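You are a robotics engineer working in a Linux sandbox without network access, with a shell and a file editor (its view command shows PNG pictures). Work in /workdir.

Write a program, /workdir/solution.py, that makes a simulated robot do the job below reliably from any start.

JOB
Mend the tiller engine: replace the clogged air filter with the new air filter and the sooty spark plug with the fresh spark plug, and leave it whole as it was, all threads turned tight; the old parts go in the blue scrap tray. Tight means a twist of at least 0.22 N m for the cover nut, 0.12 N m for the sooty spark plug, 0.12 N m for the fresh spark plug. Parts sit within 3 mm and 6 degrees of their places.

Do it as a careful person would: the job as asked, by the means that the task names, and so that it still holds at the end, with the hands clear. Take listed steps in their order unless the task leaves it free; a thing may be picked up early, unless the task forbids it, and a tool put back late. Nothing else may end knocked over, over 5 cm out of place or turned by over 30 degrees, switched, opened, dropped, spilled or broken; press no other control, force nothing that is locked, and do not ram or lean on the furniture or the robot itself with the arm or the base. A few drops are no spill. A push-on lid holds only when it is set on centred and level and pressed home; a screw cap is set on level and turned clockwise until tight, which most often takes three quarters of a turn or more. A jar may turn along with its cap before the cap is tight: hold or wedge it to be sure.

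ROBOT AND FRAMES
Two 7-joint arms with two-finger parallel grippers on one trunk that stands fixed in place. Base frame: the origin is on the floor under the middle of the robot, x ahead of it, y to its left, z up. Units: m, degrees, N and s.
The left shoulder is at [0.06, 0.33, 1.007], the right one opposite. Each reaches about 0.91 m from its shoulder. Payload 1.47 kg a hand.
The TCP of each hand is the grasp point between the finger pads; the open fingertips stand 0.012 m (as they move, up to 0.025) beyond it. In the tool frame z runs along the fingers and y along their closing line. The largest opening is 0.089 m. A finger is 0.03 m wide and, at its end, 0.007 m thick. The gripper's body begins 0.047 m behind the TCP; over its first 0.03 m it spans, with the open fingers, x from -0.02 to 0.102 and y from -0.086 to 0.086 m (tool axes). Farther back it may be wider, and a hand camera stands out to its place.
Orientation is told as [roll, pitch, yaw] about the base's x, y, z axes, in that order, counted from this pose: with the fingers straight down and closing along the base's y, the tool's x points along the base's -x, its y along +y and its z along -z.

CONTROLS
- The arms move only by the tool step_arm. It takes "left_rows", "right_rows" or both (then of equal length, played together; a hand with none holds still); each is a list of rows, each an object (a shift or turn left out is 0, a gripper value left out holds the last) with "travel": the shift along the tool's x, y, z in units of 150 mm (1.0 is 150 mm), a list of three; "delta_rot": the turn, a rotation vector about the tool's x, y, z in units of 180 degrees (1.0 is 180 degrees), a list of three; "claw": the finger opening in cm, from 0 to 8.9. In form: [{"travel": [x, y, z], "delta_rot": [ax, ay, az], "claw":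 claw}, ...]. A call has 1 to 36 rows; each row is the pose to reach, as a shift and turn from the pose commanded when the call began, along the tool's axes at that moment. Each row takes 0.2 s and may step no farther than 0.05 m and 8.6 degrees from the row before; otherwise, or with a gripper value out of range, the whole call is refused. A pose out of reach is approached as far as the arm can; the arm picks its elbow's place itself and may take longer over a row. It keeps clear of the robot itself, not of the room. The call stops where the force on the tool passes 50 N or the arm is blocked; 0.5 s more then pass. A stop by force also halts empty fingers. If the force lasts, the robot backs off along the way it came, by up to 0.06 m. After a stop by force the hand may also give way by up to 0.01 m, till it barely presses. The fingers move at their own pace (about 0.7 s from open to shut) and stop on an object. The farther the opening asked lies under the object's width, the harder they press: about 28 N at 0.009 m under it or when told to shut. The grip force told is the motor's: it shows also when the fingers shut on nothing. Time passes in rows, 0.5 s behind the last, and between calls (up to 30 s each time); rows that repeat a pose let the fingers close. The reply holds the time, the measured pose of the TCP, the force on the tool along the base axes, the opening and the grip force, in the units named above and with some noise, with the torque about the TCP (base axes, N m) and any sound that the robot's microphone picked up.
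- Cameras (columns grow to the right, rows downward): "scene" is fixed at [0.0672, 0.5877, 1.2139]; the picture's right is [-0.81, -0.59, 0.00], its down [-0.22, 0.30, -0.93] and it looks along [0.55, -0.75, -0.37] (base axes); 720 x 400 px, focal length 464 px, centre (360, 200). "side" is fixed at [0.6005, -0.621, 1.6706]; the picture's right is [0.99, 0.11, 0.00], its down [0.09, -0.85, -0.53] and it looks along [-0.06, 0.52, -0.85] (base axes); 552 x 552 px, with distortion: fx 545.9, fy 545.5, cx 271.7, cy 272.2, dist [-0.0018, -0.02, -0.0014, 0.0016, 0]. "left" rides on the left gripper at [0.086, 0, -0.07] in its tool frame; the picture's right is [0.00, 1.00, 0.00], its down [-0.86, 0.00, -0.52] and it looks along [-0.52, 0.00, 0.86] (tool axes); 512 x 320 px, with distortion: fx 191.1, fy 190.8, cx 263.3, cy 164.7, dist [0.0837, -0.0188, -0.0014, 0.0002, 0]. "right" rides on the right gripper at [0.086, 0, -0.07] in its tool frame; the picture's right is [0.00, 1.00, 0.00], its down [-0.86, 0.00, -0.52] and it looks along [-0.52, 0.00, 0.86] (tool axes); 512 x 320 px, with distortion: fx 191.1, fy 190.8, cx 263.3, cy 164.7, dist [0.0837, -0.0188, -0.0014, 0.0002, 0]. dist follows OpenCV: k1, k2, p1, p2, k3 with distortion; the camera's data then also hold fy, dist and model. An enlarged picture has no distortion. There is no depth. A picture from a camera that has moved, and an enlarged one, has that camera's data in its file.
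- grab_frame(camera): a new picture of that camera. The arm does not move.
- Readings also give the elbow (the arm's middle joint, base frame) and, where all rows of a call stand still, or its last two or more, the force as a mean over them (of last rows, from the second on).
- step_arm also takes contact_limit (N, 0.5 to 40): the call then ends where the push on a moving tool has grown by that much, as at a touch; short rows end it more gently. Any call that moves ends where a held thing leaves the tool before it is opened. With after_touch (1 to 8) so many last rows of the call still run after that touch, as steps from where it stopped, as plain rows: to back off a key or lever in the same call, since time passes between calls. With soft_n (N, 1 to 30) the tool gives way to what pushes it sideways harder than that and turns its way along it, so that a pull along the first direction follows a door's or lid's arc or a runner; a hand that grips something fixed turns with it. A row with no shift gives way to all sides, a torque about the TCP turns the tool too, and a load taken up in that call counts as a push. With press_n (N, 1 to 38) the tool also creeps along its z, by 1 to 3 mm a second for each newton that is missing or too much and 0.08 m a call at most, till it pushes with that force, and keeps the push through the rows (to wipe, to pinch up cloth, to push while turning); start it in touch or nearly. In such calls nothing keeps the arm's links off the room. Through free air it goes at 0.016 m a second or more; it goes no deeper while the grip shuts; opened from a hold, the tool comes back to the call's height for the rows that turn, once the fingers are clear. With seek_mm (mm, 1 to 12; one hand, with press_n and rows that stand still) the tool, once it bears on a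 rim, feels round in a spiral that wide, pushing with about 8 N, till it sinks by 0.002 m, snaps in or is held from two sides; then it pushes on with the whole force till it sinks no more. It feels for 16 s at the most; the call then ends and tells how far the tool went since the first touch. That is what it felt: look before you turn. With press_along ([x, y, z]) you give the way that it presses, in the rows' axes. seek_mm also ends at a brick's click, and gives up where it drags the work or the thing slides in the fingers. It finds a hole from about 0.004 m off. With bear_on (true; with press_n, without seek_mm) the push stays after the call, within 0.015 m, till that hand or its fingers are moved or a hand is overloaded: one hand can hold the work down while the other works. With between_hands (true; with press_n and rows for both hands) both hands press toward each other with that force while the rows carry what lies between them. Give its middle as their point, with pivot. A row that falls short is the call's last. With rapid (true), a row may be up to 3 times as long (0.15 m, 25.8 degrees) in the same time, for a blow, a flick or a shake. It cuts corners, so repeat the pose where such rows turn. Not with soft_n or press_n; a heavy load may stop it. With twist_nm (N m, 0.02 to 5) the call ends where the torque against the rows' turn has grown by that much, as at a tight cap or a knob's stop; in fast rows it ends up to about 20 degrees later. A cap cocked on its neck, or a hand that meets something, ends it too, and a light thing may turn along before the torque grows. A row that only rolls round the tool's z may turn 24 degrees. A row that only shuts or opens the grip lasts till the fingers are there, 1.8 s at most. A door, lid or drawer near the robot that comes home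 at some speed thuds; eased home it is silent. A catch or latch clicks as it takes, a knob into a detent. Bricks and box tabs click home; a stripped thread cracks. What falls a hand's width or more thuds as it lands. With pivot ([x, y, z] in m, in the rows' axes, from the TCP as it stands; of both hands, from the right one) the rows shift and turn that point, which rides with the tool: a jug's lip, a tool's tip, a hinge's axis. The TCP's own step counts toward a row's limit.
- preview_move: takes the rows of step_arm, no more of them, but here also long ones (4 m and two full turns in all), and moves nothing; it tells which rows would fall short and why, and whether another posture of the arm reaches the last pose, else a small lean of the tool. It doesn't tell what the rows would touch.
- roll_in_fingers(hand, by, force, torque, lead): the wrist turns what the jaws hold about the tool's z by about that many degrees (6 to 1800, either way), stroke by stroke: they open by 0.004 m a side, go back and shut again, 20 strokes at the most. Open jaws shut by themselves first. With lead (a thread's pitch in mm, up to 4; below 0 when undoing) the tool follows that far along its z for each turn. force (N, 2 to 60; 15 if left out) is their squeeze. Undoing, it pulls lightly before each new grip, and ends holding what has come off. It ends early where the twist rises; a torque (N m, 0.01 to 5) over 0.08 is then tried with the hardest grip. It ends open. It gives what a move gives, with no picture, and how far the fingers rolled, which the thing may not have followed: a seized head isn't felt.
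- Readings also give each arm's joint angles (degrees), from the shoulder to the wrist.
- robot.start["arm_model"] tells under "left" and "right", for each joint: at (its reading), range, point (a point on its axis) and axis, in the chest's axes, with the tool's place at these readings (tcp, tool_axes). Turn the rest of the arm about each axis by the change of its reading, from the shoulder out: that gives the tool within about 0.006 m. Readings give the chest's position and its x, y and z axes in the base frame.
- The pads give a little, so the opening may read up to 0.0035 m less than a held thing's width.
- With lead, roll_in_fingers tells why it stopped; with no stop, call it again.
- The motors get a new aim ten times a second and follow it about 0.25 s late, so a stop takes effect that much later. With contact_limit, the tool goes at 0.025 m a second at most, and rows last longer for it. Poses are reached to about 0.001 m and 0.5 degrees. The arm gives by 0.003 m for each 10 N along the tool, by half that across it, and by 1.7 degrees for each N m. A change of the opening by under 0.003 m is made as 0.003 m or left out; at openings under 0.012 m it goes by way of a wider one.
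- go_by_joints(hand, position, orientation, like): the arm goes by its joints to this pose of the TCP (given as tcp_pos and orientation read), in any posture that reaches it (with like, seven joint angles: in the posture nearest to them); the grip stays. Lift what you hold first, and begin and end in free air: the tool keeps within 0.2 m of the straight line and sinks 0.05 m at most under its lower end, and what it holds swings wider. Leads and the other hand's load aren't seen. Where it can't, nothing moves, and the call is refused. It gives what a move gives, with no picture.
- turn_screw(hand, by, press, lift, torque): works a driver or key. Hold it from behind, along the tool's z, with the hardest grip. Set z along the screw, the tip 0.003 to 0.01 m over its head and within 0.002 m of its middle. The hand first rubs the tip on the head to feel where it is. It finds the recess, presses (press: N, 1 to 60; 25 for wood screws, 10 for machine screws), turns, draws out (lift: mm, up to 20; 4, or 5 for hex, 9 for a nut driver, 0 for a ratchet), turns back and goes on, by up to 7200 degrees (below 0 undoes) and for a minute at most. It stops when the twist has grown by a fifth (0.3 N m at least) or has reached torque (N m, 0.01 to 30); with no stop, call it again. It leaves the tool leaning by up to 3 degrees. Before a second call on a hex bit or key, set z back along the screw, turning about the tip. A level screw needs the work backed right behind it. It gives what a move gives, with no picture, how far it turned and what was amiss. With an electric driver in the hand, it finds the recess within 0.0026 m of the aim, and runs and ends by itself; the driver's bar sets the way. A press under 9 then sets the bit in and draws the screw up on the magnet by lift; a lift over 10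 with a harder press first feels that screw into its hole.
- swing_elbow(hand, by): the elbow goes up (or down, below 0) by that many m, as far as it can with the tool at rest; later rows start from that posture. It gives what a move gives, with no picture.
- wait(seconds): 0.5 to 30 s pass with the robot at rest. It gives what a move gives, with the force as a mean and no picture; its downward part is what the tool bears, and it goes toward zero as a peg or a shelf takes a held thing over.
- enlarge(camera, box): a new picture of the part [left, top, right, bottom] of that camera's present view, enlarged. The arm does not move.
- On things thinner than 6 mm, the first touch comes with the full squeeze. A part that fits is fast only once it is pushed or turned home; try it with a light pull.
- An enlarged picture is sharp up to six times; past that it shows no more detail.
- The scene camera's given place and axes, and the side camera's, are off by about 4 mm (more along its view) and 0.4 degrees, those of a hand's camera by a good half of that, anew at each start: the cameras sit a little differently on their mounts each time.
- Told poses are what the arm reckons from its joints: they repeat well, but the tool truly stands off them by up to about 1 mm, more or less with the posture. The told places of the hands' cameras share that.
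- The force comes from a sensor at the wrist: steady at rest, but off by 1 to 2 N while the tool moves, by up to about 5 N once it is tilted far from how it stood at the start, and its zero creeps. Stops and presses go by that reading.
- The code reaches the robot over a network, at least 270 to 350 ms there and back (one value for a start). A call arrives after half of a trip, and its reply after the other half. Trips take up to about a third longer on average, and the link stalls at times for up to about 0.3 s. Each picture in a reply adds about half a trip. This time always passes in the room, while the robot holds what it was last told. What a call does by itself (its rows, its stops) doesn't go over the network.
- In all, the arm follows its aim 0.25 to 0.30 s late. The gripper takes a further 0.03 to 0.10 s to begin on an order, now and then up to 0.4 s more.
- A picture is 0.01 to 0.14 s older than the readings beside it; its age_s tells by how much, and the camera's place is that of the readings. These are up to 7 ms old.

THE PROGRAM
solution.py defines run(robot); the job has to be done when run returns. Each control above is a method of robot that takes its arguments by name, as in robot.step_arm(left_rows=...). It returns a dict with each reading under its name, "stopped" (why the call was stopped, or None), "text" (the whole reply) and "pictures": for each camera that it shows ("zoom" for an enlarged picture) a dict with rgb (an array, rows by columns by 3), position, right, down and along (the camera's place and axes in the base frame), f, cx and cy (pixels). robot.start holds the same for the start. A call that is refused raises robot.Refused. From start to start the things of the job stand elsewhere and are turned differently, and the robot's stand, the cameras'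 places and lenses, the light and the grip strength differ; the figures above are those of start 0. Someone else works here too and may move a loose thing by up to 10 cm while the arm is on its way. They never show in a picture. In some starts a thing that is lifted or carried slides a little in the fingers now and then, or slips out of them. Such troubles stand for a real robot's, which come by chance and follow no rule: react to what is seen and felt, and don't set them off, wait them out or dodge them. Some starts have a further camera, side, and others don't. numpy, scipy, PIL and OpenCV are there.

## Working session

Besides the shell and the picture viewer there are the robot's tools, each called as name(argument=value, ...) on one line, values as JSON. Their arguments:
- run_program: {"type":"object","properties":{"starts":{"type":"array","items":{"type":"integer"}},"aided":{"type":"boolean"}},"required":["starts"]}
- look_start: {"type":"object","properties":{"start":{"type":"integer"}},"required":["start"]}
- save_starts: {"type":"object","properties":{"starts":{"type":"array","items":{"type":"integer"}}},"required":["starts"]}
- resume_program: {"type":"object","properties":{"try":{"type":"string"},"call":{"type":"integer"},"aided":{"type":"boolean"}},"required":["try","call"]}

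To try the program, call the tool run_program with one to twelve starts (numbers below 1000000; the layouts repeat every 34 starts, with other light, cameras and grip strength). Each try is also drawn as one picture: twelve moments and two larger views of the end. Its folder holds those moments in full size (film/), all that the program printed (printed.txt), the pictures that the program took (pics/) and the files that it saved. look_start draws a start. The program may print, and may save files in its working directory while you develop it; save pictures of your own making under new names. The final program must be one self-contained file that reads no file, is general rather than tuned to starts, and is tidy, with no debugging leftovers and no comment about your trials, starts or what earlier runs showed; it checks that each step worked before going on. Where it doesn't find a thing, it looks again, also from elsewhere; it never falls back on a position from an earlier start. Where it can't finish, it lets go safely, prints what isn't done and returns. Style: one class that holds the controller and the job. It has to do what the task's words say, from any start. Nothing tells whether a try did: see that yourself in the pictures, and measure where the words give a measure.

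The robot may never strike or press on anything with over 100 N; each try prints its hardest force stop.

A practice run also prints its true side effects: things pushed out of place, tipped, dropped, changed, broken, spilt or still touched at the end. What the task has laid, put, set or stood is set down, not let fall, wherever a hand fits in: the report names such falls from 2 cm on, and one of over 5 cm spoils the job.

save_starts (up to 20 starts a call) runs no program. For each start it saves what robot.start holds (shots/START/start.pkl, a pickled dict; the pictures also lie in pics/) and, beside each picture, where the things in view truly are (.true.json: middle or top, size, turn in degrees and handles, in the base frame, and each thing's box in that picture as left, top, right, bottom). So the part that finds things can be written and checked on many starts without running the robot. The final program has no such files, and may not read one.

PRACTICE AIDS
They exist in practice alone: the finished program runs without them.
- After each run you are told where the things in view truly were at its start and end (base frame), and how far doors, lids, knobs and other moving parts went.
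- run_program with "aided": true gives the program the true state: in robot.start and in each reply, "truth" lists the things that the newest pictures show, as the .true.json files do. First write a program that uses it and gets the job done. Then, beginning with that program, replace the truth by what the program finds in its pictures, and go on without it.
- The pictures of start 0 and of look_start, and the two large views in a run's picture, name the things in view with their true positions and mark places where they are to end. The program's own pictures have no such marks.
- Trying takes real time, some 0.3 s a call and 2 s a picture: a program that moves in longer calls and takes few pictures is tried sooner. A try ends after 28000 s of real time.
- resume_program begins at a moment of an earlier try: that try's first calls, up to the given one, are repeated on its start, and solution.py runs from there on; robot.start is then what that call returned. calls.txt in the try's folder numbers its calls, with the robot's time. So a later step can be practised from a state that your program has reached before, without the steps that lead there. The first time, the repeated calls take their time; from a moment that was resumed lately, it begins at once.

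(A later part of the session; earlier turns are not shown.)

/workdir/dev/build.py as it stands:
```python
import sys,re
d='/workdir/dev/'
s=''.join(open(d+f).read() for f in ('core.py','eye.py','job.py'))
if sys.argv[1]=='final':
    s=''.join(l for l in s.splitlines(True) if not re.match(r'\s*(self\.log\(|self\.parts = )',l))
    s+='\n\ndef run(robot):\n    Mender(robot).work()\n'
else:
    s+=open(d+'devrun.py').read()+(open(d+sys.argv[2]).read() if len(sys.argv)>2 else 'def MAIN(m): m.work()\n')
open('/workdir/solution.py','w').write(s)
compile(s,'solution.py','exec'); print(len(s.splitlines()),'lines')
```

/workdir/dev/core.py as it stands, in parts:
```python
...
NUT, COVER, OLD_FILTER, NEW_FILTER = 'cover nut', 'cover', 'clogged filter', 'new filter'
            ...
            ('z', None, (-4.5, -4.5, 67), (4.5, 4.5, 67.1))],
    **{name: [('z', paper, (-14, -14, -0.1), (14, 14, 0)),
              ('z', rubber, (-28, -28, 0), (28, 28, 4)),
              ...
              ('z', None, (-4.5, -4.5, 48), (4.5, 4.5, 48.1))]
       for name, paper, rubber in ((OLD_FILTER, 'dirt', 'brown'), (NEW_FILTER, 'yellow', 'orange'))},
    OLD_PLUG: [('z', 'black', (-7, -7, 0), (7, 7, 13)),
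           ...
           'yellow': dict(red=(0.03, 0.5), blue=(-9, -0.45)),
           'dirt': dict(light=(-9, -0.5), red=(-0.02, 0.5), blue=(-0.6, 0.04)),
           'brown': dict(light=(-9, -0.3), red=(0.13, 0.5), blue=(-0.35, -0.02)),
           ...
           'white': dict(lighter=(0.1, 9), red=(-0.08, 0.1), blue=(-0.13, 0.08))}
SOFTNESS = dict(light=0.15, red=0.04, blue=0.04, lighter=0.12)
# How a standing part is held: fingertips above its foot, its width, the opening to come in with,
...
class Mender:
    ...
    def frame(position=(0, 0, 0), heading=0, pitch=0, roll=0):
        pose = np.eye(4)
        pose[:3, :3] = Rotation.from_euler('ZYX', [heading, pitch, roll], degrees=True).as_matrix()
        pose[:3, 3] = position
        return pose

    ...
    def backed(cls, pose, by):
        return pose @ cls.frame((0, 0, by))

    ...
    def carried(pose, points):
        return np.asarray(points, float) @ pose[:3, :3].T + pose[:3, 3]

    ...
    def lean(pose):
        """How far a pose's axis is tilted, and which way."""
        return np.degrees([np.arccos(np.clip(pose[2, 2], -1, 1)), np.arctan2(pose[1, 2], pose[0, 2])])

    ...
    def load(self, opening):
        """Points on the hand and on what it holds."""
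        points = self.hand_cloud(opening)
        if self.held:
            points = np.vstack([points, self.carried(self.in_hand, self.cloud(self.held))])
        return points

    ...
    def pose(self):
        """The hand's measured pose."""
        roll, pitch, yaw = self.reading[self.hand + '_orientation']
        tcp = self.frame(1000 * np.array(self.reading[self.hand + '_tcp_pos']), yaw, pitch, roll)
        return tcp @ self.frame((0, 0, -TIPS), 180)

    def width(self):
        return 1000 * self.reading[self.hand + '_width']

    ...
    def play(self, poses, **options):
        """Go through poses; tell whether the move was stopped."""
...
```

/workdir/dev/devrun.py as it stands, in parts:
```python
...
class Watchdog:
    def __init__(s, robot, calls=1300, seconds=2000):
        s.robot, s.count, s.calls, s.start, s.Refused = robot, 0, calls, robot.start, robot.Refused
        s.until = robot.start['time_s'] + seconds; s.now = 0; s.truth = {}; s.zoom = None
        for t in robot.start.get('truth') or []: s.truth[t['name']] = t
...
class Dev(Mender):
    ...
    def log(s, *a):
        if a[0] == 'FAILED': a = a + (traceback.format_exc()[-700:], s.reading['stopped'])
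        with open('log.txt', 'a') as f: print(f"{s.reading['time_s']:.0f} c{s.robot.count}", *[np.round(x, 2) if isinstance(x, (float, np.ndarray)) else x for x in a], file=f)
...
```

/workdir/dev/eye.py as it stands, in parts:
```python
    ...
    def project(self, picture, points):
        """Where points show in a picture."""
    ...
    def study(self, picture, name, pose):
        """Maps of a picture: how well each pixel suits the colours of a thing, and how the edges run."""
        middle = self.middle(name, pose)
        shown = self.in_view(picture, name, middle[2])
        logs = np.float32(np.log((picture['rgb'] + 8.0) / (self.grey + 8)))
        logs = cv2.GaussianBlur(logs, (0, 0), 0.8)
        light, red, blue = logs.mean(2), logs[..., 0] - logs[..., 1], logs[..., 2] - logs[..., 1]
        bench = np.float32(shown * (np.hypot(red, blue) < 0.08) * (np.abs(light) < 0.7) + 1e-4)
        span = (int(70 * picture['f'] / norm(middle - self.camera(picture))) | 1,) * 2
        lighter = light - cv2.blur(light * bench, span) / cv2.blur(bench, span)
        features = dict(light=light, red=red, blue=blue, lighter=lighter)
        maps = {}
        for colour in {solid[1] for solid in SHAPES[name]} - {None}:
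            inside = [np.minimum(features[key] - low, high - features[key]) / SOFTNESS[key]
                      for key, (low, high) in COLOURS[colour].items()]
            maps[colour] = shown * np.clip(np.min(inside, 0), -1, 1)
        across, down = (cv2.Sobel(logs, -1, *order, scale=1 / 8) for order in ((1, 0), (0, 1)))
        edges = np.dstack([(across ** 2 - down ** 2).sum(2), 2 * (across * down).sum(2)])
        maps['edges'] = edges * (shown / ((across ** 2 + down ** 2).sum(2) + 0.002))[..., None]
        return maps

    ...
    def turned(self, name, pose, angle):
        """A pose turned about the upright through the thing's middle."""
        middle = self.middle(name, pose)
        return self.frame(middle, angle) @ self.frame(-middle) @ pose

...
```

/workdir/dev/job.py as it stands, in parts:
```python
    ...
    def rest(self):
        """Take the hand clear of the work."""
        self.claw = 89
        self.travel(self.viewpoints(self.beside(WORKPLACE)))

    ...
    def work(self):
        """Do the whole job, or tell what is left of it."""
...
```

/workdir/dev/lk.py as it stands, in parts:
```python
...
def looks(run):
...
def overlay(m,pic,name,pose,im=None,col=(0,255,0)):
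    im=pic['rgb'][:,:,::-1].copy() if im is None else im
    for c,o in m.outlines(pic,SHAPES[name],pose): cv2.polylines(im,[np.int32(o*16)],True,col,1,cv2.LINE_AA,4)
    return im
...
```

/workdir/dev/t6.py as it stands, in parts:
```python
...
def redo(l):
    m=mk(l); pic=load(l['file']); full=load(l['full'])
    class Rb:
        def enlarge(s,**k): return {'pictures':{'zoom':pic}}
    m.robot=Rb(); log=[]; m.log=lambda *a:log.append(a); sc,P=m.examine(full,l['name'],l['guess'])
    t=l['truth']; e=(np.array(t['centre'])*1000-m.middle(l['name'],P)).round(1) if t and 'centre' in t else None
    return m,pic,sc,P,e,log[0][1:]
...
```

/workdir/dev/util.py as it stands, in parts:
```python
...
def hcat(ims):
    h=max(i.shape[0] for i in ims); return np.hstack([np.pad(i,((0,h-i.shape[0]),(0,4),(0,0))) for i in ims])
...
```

```bash
cd /workdir; cat dev/job.py; cat dev/m_block.py; cat dev/summ3.py; cat dev/lk.py; cat dev/t6.py; cat dev/t7.py
```

```text
    # ------------------------------------------------------------------ finding

    def look(self):
        """A new picture from the hand's camera."""
        if self.reading['time_s'] > PATIENCE:
            raise RuntimeError('the job takes too long')
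        picture = self.robot.grab_frame(camera=self.hand)['pictures'][self.hand]
        self.balance(picture)
        return picture

    def examine(self, picture, name, guess):
        """The score and pose of a thing near a guess, from an enlargement of the present view."""
        middle, size = self.middle(name, guess), np.array(picture['rgb'].shape[1::-1])
        radius = np.ptp(self.cloud(name), axis=0).max() / 2 + 22
        depth = max((middle - self.camera(picture)) @ picture['along'], 50)
        half = size * np.clip(radius * picture['f'] / depth / size[1], 1 / 12, 0.49)
        centre = np.clip(self.project(picture, middle), half, size - half)
        box = np.int32([centre - half, centre + half]).ravel().tolist()
        enlarged = self.robot.enlarge(camera=self.hand, box=box)['pictures']['zoom']
        others = self.rests(name, middle) if name in RESTS and middle[2] < self.bench + 43 else []
        found = [self.recognise(enlarged, name, self.headings(name, pose), 18) for pose in [guess, *others]]
        self.log('   rests', [(round(other[0], 2), *self.lean(other[1]).round().astype(int).tolist()) for other in found])
        return max(found, key=lambda match: match[0] + 0.08 * (match[1][:3, 2] @ guess[:3, 2] > 0.85))

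    def confirm(self, picture, name, guesses, doubt=1.0):
        """Note a thing's place if it is seen near any of some guesses; more doubt asks for a better match."""
        best, place = doubt * SURE[name], None
        for guess in guesses:
            score, pose = self.examine(picture, name, guess)
            if name == NEW_PLUG and pose[2, 2] > 0.9:
                score += 0.3    # end on, little of its white shows
            if score > best and self.carried(inv(self.places[ENGINE]), self.middle(name, pose))[0] > -BENCH_FRONT:
                best, place = score, pose
            if best > 2 * SURE[name]:
                break
        if place is not None:
            self.places[name] = place
            if name in ROUND and self.on_seat(name):
                self.places[name] = self.seat(name)
        return place is not None

    def spot(self, name, guesses=()):
        """Look for a thing near some guesses and all over the bench in view; tell whether it is found."""
        picture = self.look()
        spots = self.beside(np.mgrid[-150:411:80, -420:461:80, :1].reshape(3, -1).T)
        likely = [pose for score, pose in self.candidates(picture, name, spots, 80) if score > SURE[name] / 2]
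        return self.confirm(picture, name, [*guesses, *likely], 1.35)

    def viewpoint(self, camera, pitch):
        """The hand's pose that has the camera look down from a point."""
        return self.drawn_in(self.frame(camera, self.bearing(camera), pitch) @ inv(self.frame(CAMERA)))

    def viewpoints(self, near):
        return [self.viewpoint(np.append(near[:2], self.bench) + offset, pitch) for offset, pitch in VIEWS]

    def search(self, name, near, guesses=()):
        """Look for a thing from one viewpoint after the other, starting over a likely spot."""
        self.places.pop(name, None)
        self.claw = self.claw if self.held else 89
        for view in self.viewpoints(near):
            poses = self.route(view)
            if poses:
                if max(self.apart(view, self.pose())) > 3:
                    self.follow(poses)
                if self.spot(name, guesses):
                    return
        if name != LEAFLET:
            raise RuntimeError(f'the {name} is nowhere to be seen')

    def locate(self, name):
        """See where exactly a thing is; search for it if it is not where it was."""
        place = self.places[name]
        if not self.confirm(self.look(), name, [place]):
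            self.search(name, self.middle(name, place), [place])

    def inspect(self, name, turns):
        """See a thing that stays put from close above, with the wrist at the first of some turns that will do."""
        spot = self.places[name][:3, 3] + (0, 0, HOLDS.get(name, [24])[0] + HOVER)
        for turn in turns:
            pose = self.frame(spot, self.bearing(spot) + turn)
            poses = self.within_reach(pose, 160) and self.route(pose)
            if poses:
                self.follow(poses)
                picture = self.look()
                if self.confirm(picture, name, [self.places[name]]):
                    return picture
        raise RuntimeError(f'the {name} is not to be seen from close by')

    def recover(self, name):
        """Find a part that has slipped from the fingers: on the bench, or where it was being put or taken."""
        last = self.pose() @ self.in_hand
        self.log('DROP', name, last[:3, 3])
        sockets = [self.seat(name), self.raised(self.places[BLOCK], BLOCK_FLOOR)]
        self.slide(self.raised(self.pose(), HOVER))
        self.search(name, last[:3, 3], [socket for socket in sockets if norm((socket - last)[:2, 3]) < 15])

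    def sight_engine(self, picture):
        """The score and pose of the best match for the engine in a picture of the bench."""
        self.balance(picture)
        spots = np.mgrid[450:851:100, -500:501:100, self.bench:self.bench + 1].reshape(3, -1).T
        found = [self.recognise(picture, ENGINE, self.headings(ENGINE, pose), 20)
                 for _, pose in self.candidates(picture, ENGINE, spots, 100)[:1]]
        return found[0] if found else (0, None)

    def find_engine(self):
        """Find the engine in the first pictures, or else from farther out."""
        found = []
        for self.hand in ('left', 'right'):
            found.append(self.sight_engine(self.robot.start['pictures'][self.hand]))
        for self.hand, out in itertools.product(('right', 'left'), (0, 1, -1)):
            if max(score for score, _ in found) < SURE[ENGINE]:
                home = self.pose()
                self.slide(self.viewpoint(self.shoulder() + (480, 150 * out, 200), -30))
                found.append(self.sight_engine(self.look()))
                self.slide(home)
        score, pose = max(found, key=lambda match: match[0])
        if score < SURE[ENGINE]:
            raise RuntimeError('the engine is nowhere to be seen')
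        self.places[ENGINE] = pose

    def gauge_engine(self):
        """Look down on the engine for its place, and take the bench's height from its size in the picture."""
        self.travel(self.viewpoint(self.beside((x, 160, 420)), -30) for x in (-20, -80, 40))
        picture = self.look()
        _, pose = self.recognise(picture, ENGINE, self.headings(ENGINE, self.places[ENGINE]), 60)
        sight = self.middle(ENGINE, pose) - self.camera(picture)
        guesses = [self.frame(sight * rise / sight[2]) @ pose for rise in range(-80, 81, 20)]
        score, self.places[ENGINE] = self.recognise(picture, ENGINE, guesses, 12)
        if score < SURE[ENGINE]:
            raise RuntimeError('the engine is not where it seemed to be')
        self.bench = self.places[ENGINE][2, 3]
        self.places.update({name: self.seat(name) for name in (COVER, NUT, OLD_PLUG)})

    def calibrate(self):
        """See the nut from opposite sides and touch the cover beside it: that tells how the camera truly sits."""
        self.claw, sightings = HOLDS[NUT][2], []
        for turn in (180 - WRIST_TURN, -WRIST_TURN):
            picture = self.inspect(NUT, turn + np.array([0, 10, 20]))
            sightings.append((picture, self.middle(NUT, self.places[NUT])))
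        nut = np.mean([seen for _, seen in sightings], 0)
        self.places[NUT][:2, 3] = nut[:2]
        grasp = self.turned_grasp(NUT, -1)
        self.travel([self.backed(grasp, 40)])
        self.settle(self.backed(grasp, 40))
        if not self.land(grasp, 30):
            raise RuntimeError('the cover is not felt where it is seen')
        rise = self.pose()[2, 3] - self.places[NUT][2, 3]
        self.withdraw()
        nut[2] += rise
        for picture, seen in sightings:
            true, seen = (np.array([nut, seen]) - self.camera(picture)) @ self.view_axes(picture).T
            self.mount += (true - seen * true[2] / seen[2]) / 2
        shift = self.frame(nut - self.middle(NUT, self.seat(NUT)))
        self.log('calibrated', rise, self.mount, shift[:3, 3])
        self.places[NUT][:2, 3] = self.seat(NUT)[:2, 3]
        self.places = {name: shift @ place for name, place in self.places.items()}
        self.bench += rise

    def choose_hand(self):
        """Work with the hand that reaches both ends of the engine best; put the other aside."""
        spots = [self.raised(self.seat(COVER), 145), self.raised(self.seat(OLD_PLUG), 65)]
        front = self.frame(self.beside(WORKPLACE))

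        def merit(hand):
            return min(-10, *(self.stretch(spot, hand)[0] for spot in spots)), self.stretch(front, hand)[0]

        for self.hand, aside in zip(sorted(('left', 'right'), key=merit), (True, False)):
            side = 1 if self.hand == 'left' else -1
            self.roll(-side * self.reading[self.hand + '_joint angles'][6])
            if aside:
                self.slide(self.frame(self.shoulder() + (240, 120 * side, 120), 27 * side))

    def survey(self):
        """Find everything on the bench."""
        self.find_engine()
        self.choose_hand()
        self.gauge_engine()
        for name in [name for name in (LEAFLET, TRAY) if not self.spot(name)]:
            self.search(name, self.beside((100, 120, 0)))
        self.calibrate()
        for name in (BLOCK, NEW_FILTER, NEW_PLUG):
            self.search(name, self.beside(WORKPLACE))

    # ------------------------------------------------------------------ the job

    def remove(self, name):
        """Take a part off the engine and end holding it."""
        if name not in ROUND:
            self.unscrew(name)
        else:
            self.take(name)
            self.slide(self.raised(self.pose(), SEATS[name][1] + SPARE), 12)

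    def put_aside(self, name):
        if self.on_seat(name):
            self.remove(name)
            self.park()
            self.locate(name)
        return not self.on_seat(name)

    def scrap(self, name):
        self.places.setdefault(name, self.seat(name))
        if not self.in_tray(name):
            self.remove(name) if self.on_seat(name) else self.take(name)
            self.lay_in_tray()
            self.locate(name)
        return self.in_tray(name)

    def fit(self, name):
        """Bring a part into the hand so that it hangs straight, and put it on the engine."""
        if name == NEW_PLUG and self.places[name][2, 2] < 0.9:
            self.claw = 60
            self.inspect(BLOCK, (0, 45, -45, 90, -90))
        for _ in range(9):
            self.remove(name) if self.on_seat(name) else self.take(name)
            if self.in_hand[2, 2] > 0.995:
                break
            if name == NEW_PLUG and self.by_waist():
                self.stand_in_block()
            elif name == NEW_PLUG and self.width() > 40:
                self.drag()
            else:
                self.park()
        else:
            raise RuntimeError(f'the {name} cannot be taken upright')
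        if name in TIGHT:
            self.screw_in()
        else:
            self.slip_on()
            self.locate(name)
        return self.on_seat(name)

    def do(self, step, name):
        """Do a step until it has worked; a part that slips from the fingers is found again."""
        for _ in range(5):
            try:
                if step(name):
                    return
            except InterruptedError:
                self.recover(name)
        raise RuntimeError(f'the {name} does not stay where it is put')

    def rest(self):
        """Take the hand clear of the work."""
        self.claw = 89
        self.travel(self.viewpoints(self.beside(WORKPLACE)))

    def give_up(self):
        """Leave what is held on its thread or on the bench, and take the hand clear."""
        if self.held and self.held in TIGHT and self.apart(self.pose() @ self.in_hand, self.seat(self.held))[0] < 9:
            self.release(HOLDS[self.held][2])
        if self.held:
            self.park()
        if ENGINE in self.places:
            self.rest()

    def work(self):
        """Do the whole job, or tell what is left of it."""
        steps = [(self.put_aside, NUT), (self.put_aside, COVER), (self.scrap, OLD_FILTER), (self.fit, NEW_FILTER),
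                 (self.fit, COVER), (self.fit, NUT), (self.scrap, OLD_PLUG), (self.fit, NEW_PLUG)]
        troubles = (RuntimeError, InterruptedError, self.robot.Refused)
        try:
            self.survey()
            while steps:
                self.do(*steps[0])
                steps.pop(0)
            self.rest()
            print('The engine is mended.')
        except troubles as trouble:
            self.log('FAILED', trouble)
            print(f'Stopped: {trouble}.')
            for step, name in steps:
                print(f"Not done: {step.__name__.replace('_', ' ')} the {name}.")
            try:
                self.give_up()
            except troubles as trouble:
                print(f'The hand is not clear: {trouble}.')
def MAIN(m):
    m.survey()
    old = Dev.log
    def log(s, *a):
        if a[0] == 'level':
            s.settle(s.pose()); pic = s.look(); P = s.pose() @ s.in_hand
            Mender.examine(s, pic, NEW_PLUG, P)
            t = s.robot.truth['fresh spark plug']; T = s.backed(s.frame(np.array(t['centre']) * 1000, t['yaw'], 0, t['tilt']), -32.25)
            stud = np.array(s.robot.truth['cover nut']['centre']) * 1000
            Rh = s.pose()[:3, :3]; b = stud + (-50, -138, 0) - s.places[BLOCK][:3, 3]; b[2] = 0
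            old(s, 'LEVEL centre', Rh.T @ (np.array(t['centre']) * 1000 - s.carried(P, (0, 0, 32.25))), 'tip', Rh.T @ (T - P)[:3, 3], 'block', Rh.T @ b, 'tilt', t['tilt'], 'h', round(s.heading(s.pose())), 'inhand', s.in_hand[:3, 3])
        elif a[0] == 'block': old(s, 'hop', s.pose()[:3, :3].T @ np.array(a[1]), a[2])
        else: old(s, *a)
    Dev.log = log
    Dev.screw_in = lambda s: s.log('would screw')
    try: m.do(lambda n: m.fit(n) or True, NEW_PLUG)
    except KeyError: pass
    print('ok')
import sys,glob,re
for d in sorted(glob.glob(f'/workdir/runs/{sys.argv[1]}_*'),key=lambda d:int(d.split('start')[1])):
    L=open(d+'/log.txt').read().splitlines(); st=int(d.split('start')[1]); out=[]
    for l in L:
        w=l.split()
        if len(w)<3 or not w[1].startswith('c'): continue
        k=w[2]; rest=' '.join(w[3:])
        if k in('DROP','missed','seek','drag','FAILED'): out.append(f'{w[1]} {k} {rest[:70]}')
        if k=='cand' and out is not None and 'step' in ' '.join(x for x in L[:L.index(l)] if ' step ' in x): out.append(f'{w[1]} search {rest[:12]}')
        if k=='start' and ' 0 ' not in l: out.append(f'{w[1]} start {rest}')
        if k=='block' and '(0, 0, 0)' not in l: out.append('hop')
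    print(st,f'L{st%34}',L[-1][:30],'|','; '.join(out))
import sys,json,time,pickle,glob,os; sys.path.insert(0,'/workdir/dev')
from util import *
exec(''.join(open('/workdir/dev/'+f).read() for f in ('core.py','eye.py','job.py')))
cv2.setNumThreads(1)
SHAPES['x']=[('box',None,(0,0,0),(1,1,1))]
class R: start=None
def looks(run):
    d=glob.glob(f'/workdir/runs/{run}')[0]; L=pickle.load(open(d+'/looks.pkl','rb')); zs={}
    for f in sorted(glob.glob(d+'/pics/*_zoom.json')):
        j=json.load(open(f)); zs.setdefault((tuple(np.round(j['position'],4)),round(j['f']),round(j['cx']),round(j['cy']),tuple(np.round(j['along'],3))),[]).append(f[:-5])
    for l in L:
        j=l['zoom']; fs=zs.get((tuple(np.round(j['position'],4)),round(j['f']),round(j['cx']),round(j['cy']),tuple(np.round(j['along'],3))))
        l['file']=fs and (fs.pop(0) if len(fs)>1 else fs[0]); l['run']=os.path.basename(d)
        if fs is not None:
            n=int(os.path.basename(l['file'])[:3]); l['full']=max(g for g in glob.glob(f'{d}/pics/*_{l["state"]["hand"]}.png') if int(os.path.basename(g)[:3])<n)[:-4]
    return L
def mk(l):
    m=Mender(R); m.__dict__.update(l['state']); m.pose=lambda:l['hand']; m.width=lambda:l['width']; m.log=lambda *a:0
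    return m
def overlay(m,pic,name,pose,im=None,col=(0,255,0)):
    im=pic['rgb'][:,:,::-1].copy() if im is None else im
    for c,o in m.outlines(pic,SHAPES[name],pose): cv2.polylines(im,[np.int32(o*16)],True,col,1,cv2.LINE_AA,4)
    return im
if __name__=='__main__':
    ims=[]
    for a in sys.argv[1:]:
        run,c=a.split(':')
        for c in c.split(','):
            l=[l for l in looks(run) if l['call']==int(c)][0]; m=mk(l); pic=load(l['file'])
            ims.append(cv2.resize(overlay(m,pic,l['name'],l['pose']),(340,212),interpolation=cv2.INTER_AREA))
    cv2.imwrite('/workdir/dev/m1.png',vcat([hcat(ims[i:i+3]) for i in range(0,len(ims),3)]))
from lk import *
def redo(l):
    m=mk(l); pic=load(l['file']); full=load(l['full'])
    class Rb:
        def enlarge(s,**k): return {'pictures':{'zoom':pic}}
    m.robot=Rb(); log=[]; m.log=lambda *a:log.append(a); sc,P=m.examine(full,l['name'],l['guess'])
    t=l['truth']; e=(np.array(t['centre'])*1000-m.middle(l['name'],P)).round(1) if t and 'centre' in t else None
    return m,pic,sc,P,e,log[0][1:]
if __name__=='__main__':
  ims=[]
  for r,cs in (('024_start55',[190,195]),('024_start39',[172,202,246]),('024_start36',[136])):
    L=looks(r)
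    for c in cs:
        l=min(L,key=lambda l:abs(l['call']-c)); t=time.time(); m,pic,sc,P,e,lg=redo(l); print(c,round(sc,2),m.lean(P).round(),e,l['truth']['tilt'],l['truth']['yaw'],sorted(lg[0])[::-1][:4],f'{time.time()-t:.1f}s')
        ims.append(cv2.resize(overlay(m,pic,l['name'],P),(340,212),interpolation=cv2.INTER_AREA))
  cv2.imwrite('m1.png',vcat([hcat(ims[:3]),hcat(ims[3:])]))
from t6 import *
res={}
for d in sorted(glob.glob('/workdir/runs/024_*'))[int(sys.argv[1])::2]:
    for l in looks(os.path.basename(d)):
        t=l['truth']
        if not t or 'centre' not in t or not l['file'] or l['score']<0.6 or t['tilt']>5 and l['name'] not in PLUGS: continue
        if norm((np.array(t['centre'])*1000-mk(l).middle(l['name'],l['pose']))[:2])>12: continue
        m,pic,sc,P,e,lg=redo(l); tilt=m.lean(P)[0]
        alt=max([x[0] for x in lg[0] if abs(x[1]-tilt)>10 or (tilt>10 and abs(m.wrapped(x[2]-m.lean(P)[1]))>60)],default=-9)
        res.setdefault(l['name']+(' lying' if tilt>10 else ''),[]).append((sc,l['score'],norm(e[:2]),sc-alt,abs(tilt-t['tilt'])))
pickle.dump(res,open(f'/tmp/t7_{sys.argv[1]}.pkl','wb'))
```

```bash
cd /workdir/dev; export OMP_NUM_THREADS=1; cat util.py; python t6.py
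```

```text
import json, cv2, numpy as np, sys
sys.path.insert(0,'/workdir/dev')
from base import *
def load(f):
    f=f[:-4] if f.endswith('.png') else f
    d=json.load(open(f+'.json')); d={k:(np.array(v) if isinstance(v,list) else v) for k,v in d.items()}
    d['rgb']=cv2.imread(f+'.png')[:,:,::-1].copy(); return d
def rect(pic,O,ax,ay,xr,yr,res,grid=0.01,gain=1.0):
    xs=np.arange(xr[0],xr[1],res); ys=np.arange(yr[0],yr[1],res)
    X,Y=np.meshgrid(xs,ys); P=np.array(O)+X[...,None]*np.array(ax)+Y[...,None]*np.array(ay)
    uv=project(pic,P.reshape(-1,3)).reshape(*X.shape,2).astype(np.float32)
    im=cv2.remap(pic['rgb'],uv[...,0],uv[...,1],cv2.INTER_CUBIC)[:,:,::-1].copy()
    im=(255*(im/255.)**(1/gain)).astype(np.uint8); ov=im.copy()
    for g in np.arange(np.ceil(xr[0]/grid),xr[1]/grid):
        u=int(round((g*grid-xr[0])/res)); cv2.line(ov,(u,0),(u,im.shape[0]),(0,255,255) if g else (0,0,255),1)
    for g in np.arange(np.ceil(yr[0]/grid),yr[1]/grid):
        u=int(round((g*grid-yr[0])/res)); cv2.line(ov,(0,u),(im.shape[1],u),(0,255,255) if g else (0,0,255),1)
    im=cv2.addWeighted(im,0.72,ov,0.28,0)
    for g in np.arange(np.ceil(xr[0]/grid),xr[1]/grid):
        u=int(round((g*grid-xr[0])/res)); cv2.putText(im,str(int(round(g*grid*1000))),(u-8,10),0,0.35,(0,255,0),1)
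    for g in np.arange(np.ceil(yr[0]/grid),yr[1]/grid):
        u=int(round((g*grid-yr[0])/res)); cv2.putText(im,str(int(round(g*grid*1000))),(0,u+3),0,0.35,(0,255,0),1)
    return im
def hcat(ims):
    h=max(i.shape[0] for i in ims); return np.hstack([np.pad(i,((0,h-i.shape[0]),(0,4),(0,0))) for i in ims])
def vcat(ims):
    w=max(i.shape[1] for i in ims); return np.vstack([np.pad(i,((0,4),(0,w-i.shape[1]),(0,0))) for i in ims])
190 2.12 [ 90. -70.] [-0.2  3.6  0.6] 90 -160.0 [(2.12, 90, -70), (2.06, 90, 110), (1.0, 90, 20), (0.94, 90, -160)] 1.3s
195 2.04 [ 90. 111.] [-0.8  1.8  0.6] 90 -160.0 [(2.04, 90, 111), (2.01, 90, -69), (0.72, 90, 20), (0.64, 90, -160)] 1.4s
172 1.92 [133. 160.] [ 1.3  1.  -0.6] 132 -41.0 [(1.92, 133, 160), (1.46, 133, 53), (1.45, 133, 28), (1.41, 133, -69)] 1.9s
202 1.95 [133. 160.] [-1.7 -0.  -0.6] 132 -41.0 [(1.95, 133, 160), (1.45, 133, -38), (1.42, 180, -90), (1.42, 133, -53)] 1.6s
246 1.79 [133. 157.] [-1.6 -0.9 -0.6] 132 -41.0 [(1.79, 133, 157), (1.54, 180, -90), (1.38, 133, 4), (1.38, 0, 0)] 1.7s
136 2.14 [0. 0.] [1.6 0.1 0.3] 0 155.0 [(2.14, 0, 0), (2.14, 0, 0), (0.82, 122, 43), (0.82, 122, 41)] 1.1s
```

View /workdir/dev/m1.png

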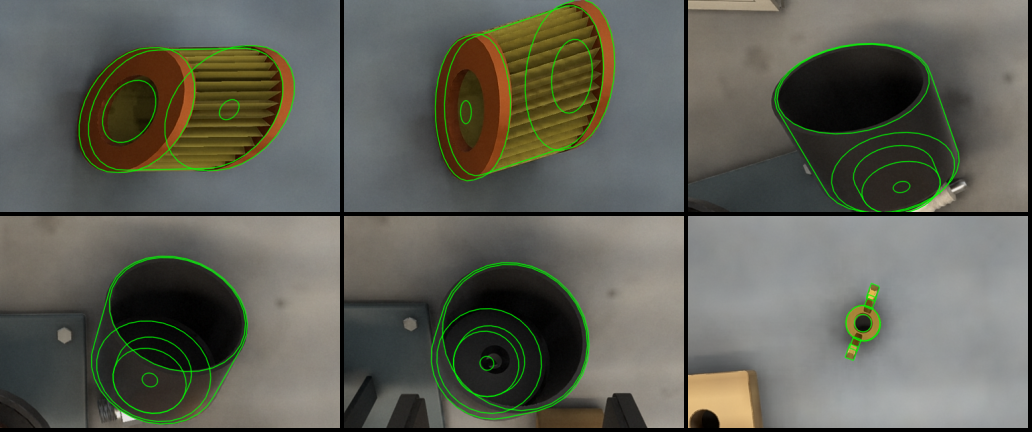

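```bash
cd /workdir/dev; export OMP_NUM_THREADS=1; cat > t8.py <<'E'
from t6 import *
L=looks('024_start55'); ims=[]
for c in (190,195):
    l=min(L,key=lambda l:abs(l['call']-c)); m,pic,sc,P,e,lg=redo(l)
    t=l['truth']; T=m.backed(m.frame(np.array(t['centre'])*1000,t['yaw'],0,t['tilt']),-24)
    if m.lean(P)[1]>0: P=m.turned(NEW_FILTER,P,180)
    im=pic['rgb'][:,:,::-1].copy()
    for r in (14,17,20):
        a=np.radians(np.arange(0,360,6)); u=m.project(pic,m.carried(P,np.c_[r*np.cos(a),r*np.sin(a),0*a]))
        for p in u: cv2.circle(im,tuple(np.int32(p)),0,(0,255,0))
    logs=np.log((pic['rgb']+8.)/(m.grey+8))
    for r0,r1 in ((0,13),(20,26)):
        g=np.mgrid[-26:27,-26:27].reshape(2,-1).T; g=g[(norm(g,axis=1)>=r0)&(norm(g,axis=1)<r1)]
        u=np.int32(m.project(pic,m.carried(P,np.c_[g,0*g[:,0]]))); v=logs[u[:,1],u[:,0]]
        print(c,r0,r1,'light',np.percentile(v.mean(1),[5,50,95]).round(2),'red',np.percentile(v[:,0]-v[:,1],[5,50,95]).round(2),'blue',np.percentile(v[:,2]-v[:,1],[5,50,95]).round(2))
    ims.append(im)
cv2.imwrite('m1.png',hcat(ims))
E
python t8.py
```

```text
190 0 13 light [-1.48 -1.12 -0.94] red [0.17 0.2  0.67] blue [-0.98 -0.83 -0.73]
190 20 26 light [-1.26 -1.1  -0.97] red [0.7  0.73 0.77] blue [-0.94 -0.82 -0.72]
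195 0 13 light [-1.33 -1.05 -0.93] red [0.18 0.21 0.75] blue [-1.   -0.84 -0.69]
195 20 26 light [-1.24 -1.08 -1.  ] red [0.7  0.74 0.77] blue [-0.94 -0.82 -0.73]
```

View /workdir/dev/m1.png

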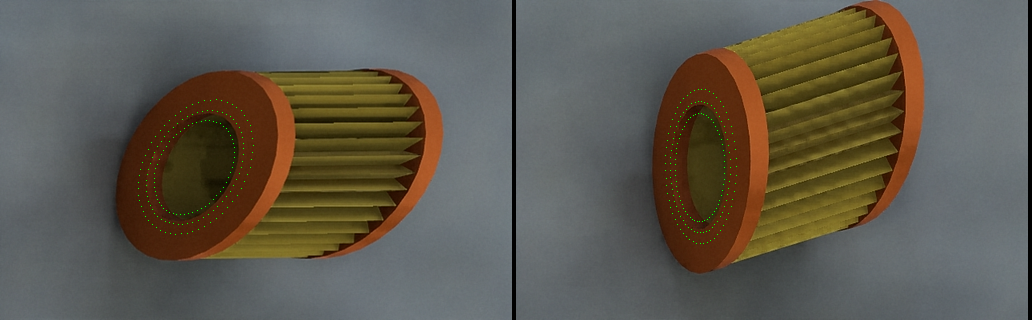

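```bash
cd /workdir/dev; export OMP_NUM_THREADS=1; python - <<'E'
s=open('core.py').read()
s=s.replace("""    **{name: [('z', paper, (-14, -14, -0.1), (14, 14, 0)),""","""    **{name: [('z', lining, (-14, -14, -0.1), (14, 14, 0)),""")
s=s.replace("""       for name, paper, rubber in ((OLD_FILTER, 'dirt', 'brown'), (NEW_FILTER, 'yellow', 'orange'))},""","""       for name, lining, paper, rubber in ((OLD_FILTER, None, 'dirt', 'brown'),
                                           (NEW_FILTER, 'lining', 'yellow', 'orange'))},""")
s=s.replace("""           'dirt': dict(""","""           'lining': dict(red=(0.03, 0.5), blue=(-9, -0.45)),
           'dirt': dict(""")
s=s.replace("""SOFTNESS = dict(""","""STRESS = {'lining': 4}                  # it alone tells the filter's open end from its top
SOFTNESS = dict(""")
open('core.py','w').write(s)
s=open('eye.py').read()
s=s.replace("maps[colour] = shown * np.clip(np.min(inside, 0), -1, 1)","maps[colour] = STRESS.get(colour, 1) * shown * np.clip(np.min(inside, 0), -1, 1)")
open('eye.py','w').write(s)
E
python t6.py | head -2; (python t7.py 0 & python t7.py 1; wait); python - <<'E'
import pickle,numpy as np
r={}
for i in (0,1):
    for k,v in pickle.load(open(f'/tmp/t7_{i}.pkl','rb')).items(): r.setdefault(k,[]).extend(v)
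for k,v in r.items():
    v=np.array(v); print(k,len(v),'score',v[:,0].min().round(2),np.median(v[:,0]).round(2),'err',v[:,2].max().round(1),'margin',np.sort(v[:,3])[:3].round(2),'tilt',v[:,4].max().round())
E
```

```text
190 2.38 [ 90. -70.] [-0.2  3.6  0.6] 90 -160.0 [(2.38, 90, -70), (2.06, 90, 110), (1.03, 180, -90), (1.02, 90, 19)] 1.5s
195 2.13 [ 90. -70.] [-0.8  2.1  0.6] 90 -160.0 [(2.13, 90, -70), (2.04, 90, 111), (0.86, 180, -90), (0.86, 90, 19)] 1.6s
cover nut 58 score 1.59 2.05 err 4.8 margin [1.11 1.12 1.13] tilt 0.0
new filter 37 score 1.46 2.19 err 2.2 margin [-0.05  0.11  0.11] tilt 0.0
fresh plug lying 36 score 0.95 1.17 err 3.0 margin [0.27 0.32 0.36] tilt 0.0
cover 43 score 1.13 2.13 err 2.5 margin [0.33 0.57 0.58] tilt 0.0
clogged filter 25 score 1.65 2.05 err 1.7 margin [0.49 0.57 0.59] tilt 0.0
sooty plug 10 score 1.55 1.9 err 1.9 margin [10.55 10.84 10.84] tilt 0.0
sooty plug lying 10 score 1.54 1.63 err 2.5 margin [0.83 0.84 0.84] tilt 0.0
fresh plug 3 score 0.78 0.79 err 1.3 margin [9.78 9.79 9.98] tilt 0.0
```

```bash
cd /workdir/dev; export OMP_NUM_THREADS=1; sed -i "s/'lining': dict(red=(0.03, 0.5), blue=(-9, -0.45))/'lining': dict(red=(0.03, 0.34), blue=(-9, -0.4))/" core.py; cat > t9.py <<'E'
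from t6 import *
ims=[];out=[]
for d in sorted(glob.glob('/workdir/runs/024_*')):
    for l in looks(os.path.basename(d)):
        t=l['truth']
        if l['name']!=NEW_FILTER or not t or not l['file'] or l['score']<0.6 or t['tilt']>5: continue
        m,pic,sc,P,e,lg=redo(l); up=max(x[0] for x in lg[0] if x[1]==0); alt=max([x for x in lg[0] if x[1]>0],default=(-9,))
        out.append((round(up-alt[0],2),l['run'],l['call'],up,alt,overlay(m,pic,l['name'],P)))
out.sort(key=lambda o:o[0])
for o in out[:6]: print(o[:5])
cv2.imwrite('m1.png',hcat([cv2.resize(o[5],(340,212),interpolation=cv2.INTER_AREA) for o in out[:3]]))
E
python t9.py
```

```text
(0.11, '024_start40', 35, 1.53, (1.42, 180, -90))
(0.11, '024_start55', 30, 1.46, (1.35, 180, -90))
(0.27, '024_start37', 33, 1.63, (1.36, 180, -90))
(0.56, '024_start45', 33, 1.79, (1.23, 180, -90))
(0.59, '024_start36', 34, 1.74, (1.15, 180, -90))
(1.05, '024_start55', 179, 1.91, (0.86, 180, -90))
```

View /workdir/dev/m1.png

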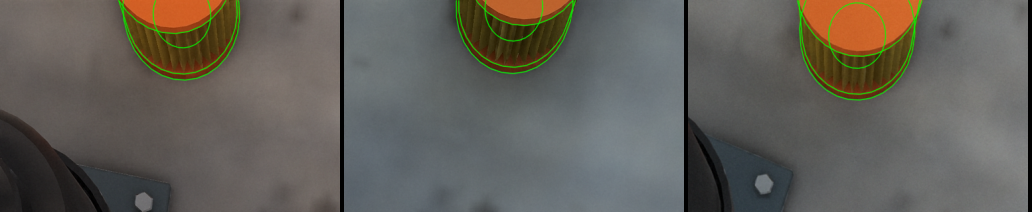

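```bash
cd /workdir/dev; cat > m_slip.py <<'E'
def MAIN(m):
    import random
    rng = random.Random(int(m.robot.start['pictures']['right']['rgb'].sum()))
    armed = {'n': 0}
    follow = Dev.follow
    def slipping(s, poses):
        if s.held and armed['n'] > 0:
            for k in range(min(len(poses), 34)):
                if rng.random() < armed['p']:
                    armed['n'] -= 1
                    rows = s.rows(poses[:k + 1] + [poses[min(k + 1, len(poses) - 1)]])
                    for row in rows[s.hand + '_rows'][k:]: row['claw'] = min(s.width() + 14, 89) / 10
                    s.reading = s.robot.step_arm(**rows); name, s.held = s.held, None
                    s.play([s.pose()])
                    raise InterruptedError(name)
        follow(s, poses)
    Dev.follow = slipping
    do = Dev.do
    def armed_do(s, step, name):
        armed.update(n=1, p=1 / 25)
        try: do(s, step, name)
        except RuntimeError as e:
            s.log('FAILED', e); raise
    Dev.do = armed_do
    m.work()
E
python - <<'E'
s=open('summ3.py').read()
s=s.replace("""if k=='block' and '(0, 0, 0)' not in l: out.append('hop')""","""if k=='block' and not rest.startswith('0 0.0'): out.append('hop')""")
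open('summ3.py','w').write(s)
s=open('devrun.py').read()
s=s.replace("calls=1300, seconds=2000","calls=2000, seconds=3000")
open('devrun.py','w').write(s)
E
python build.py dev m_slip.py
```

```text
1399 lines
```

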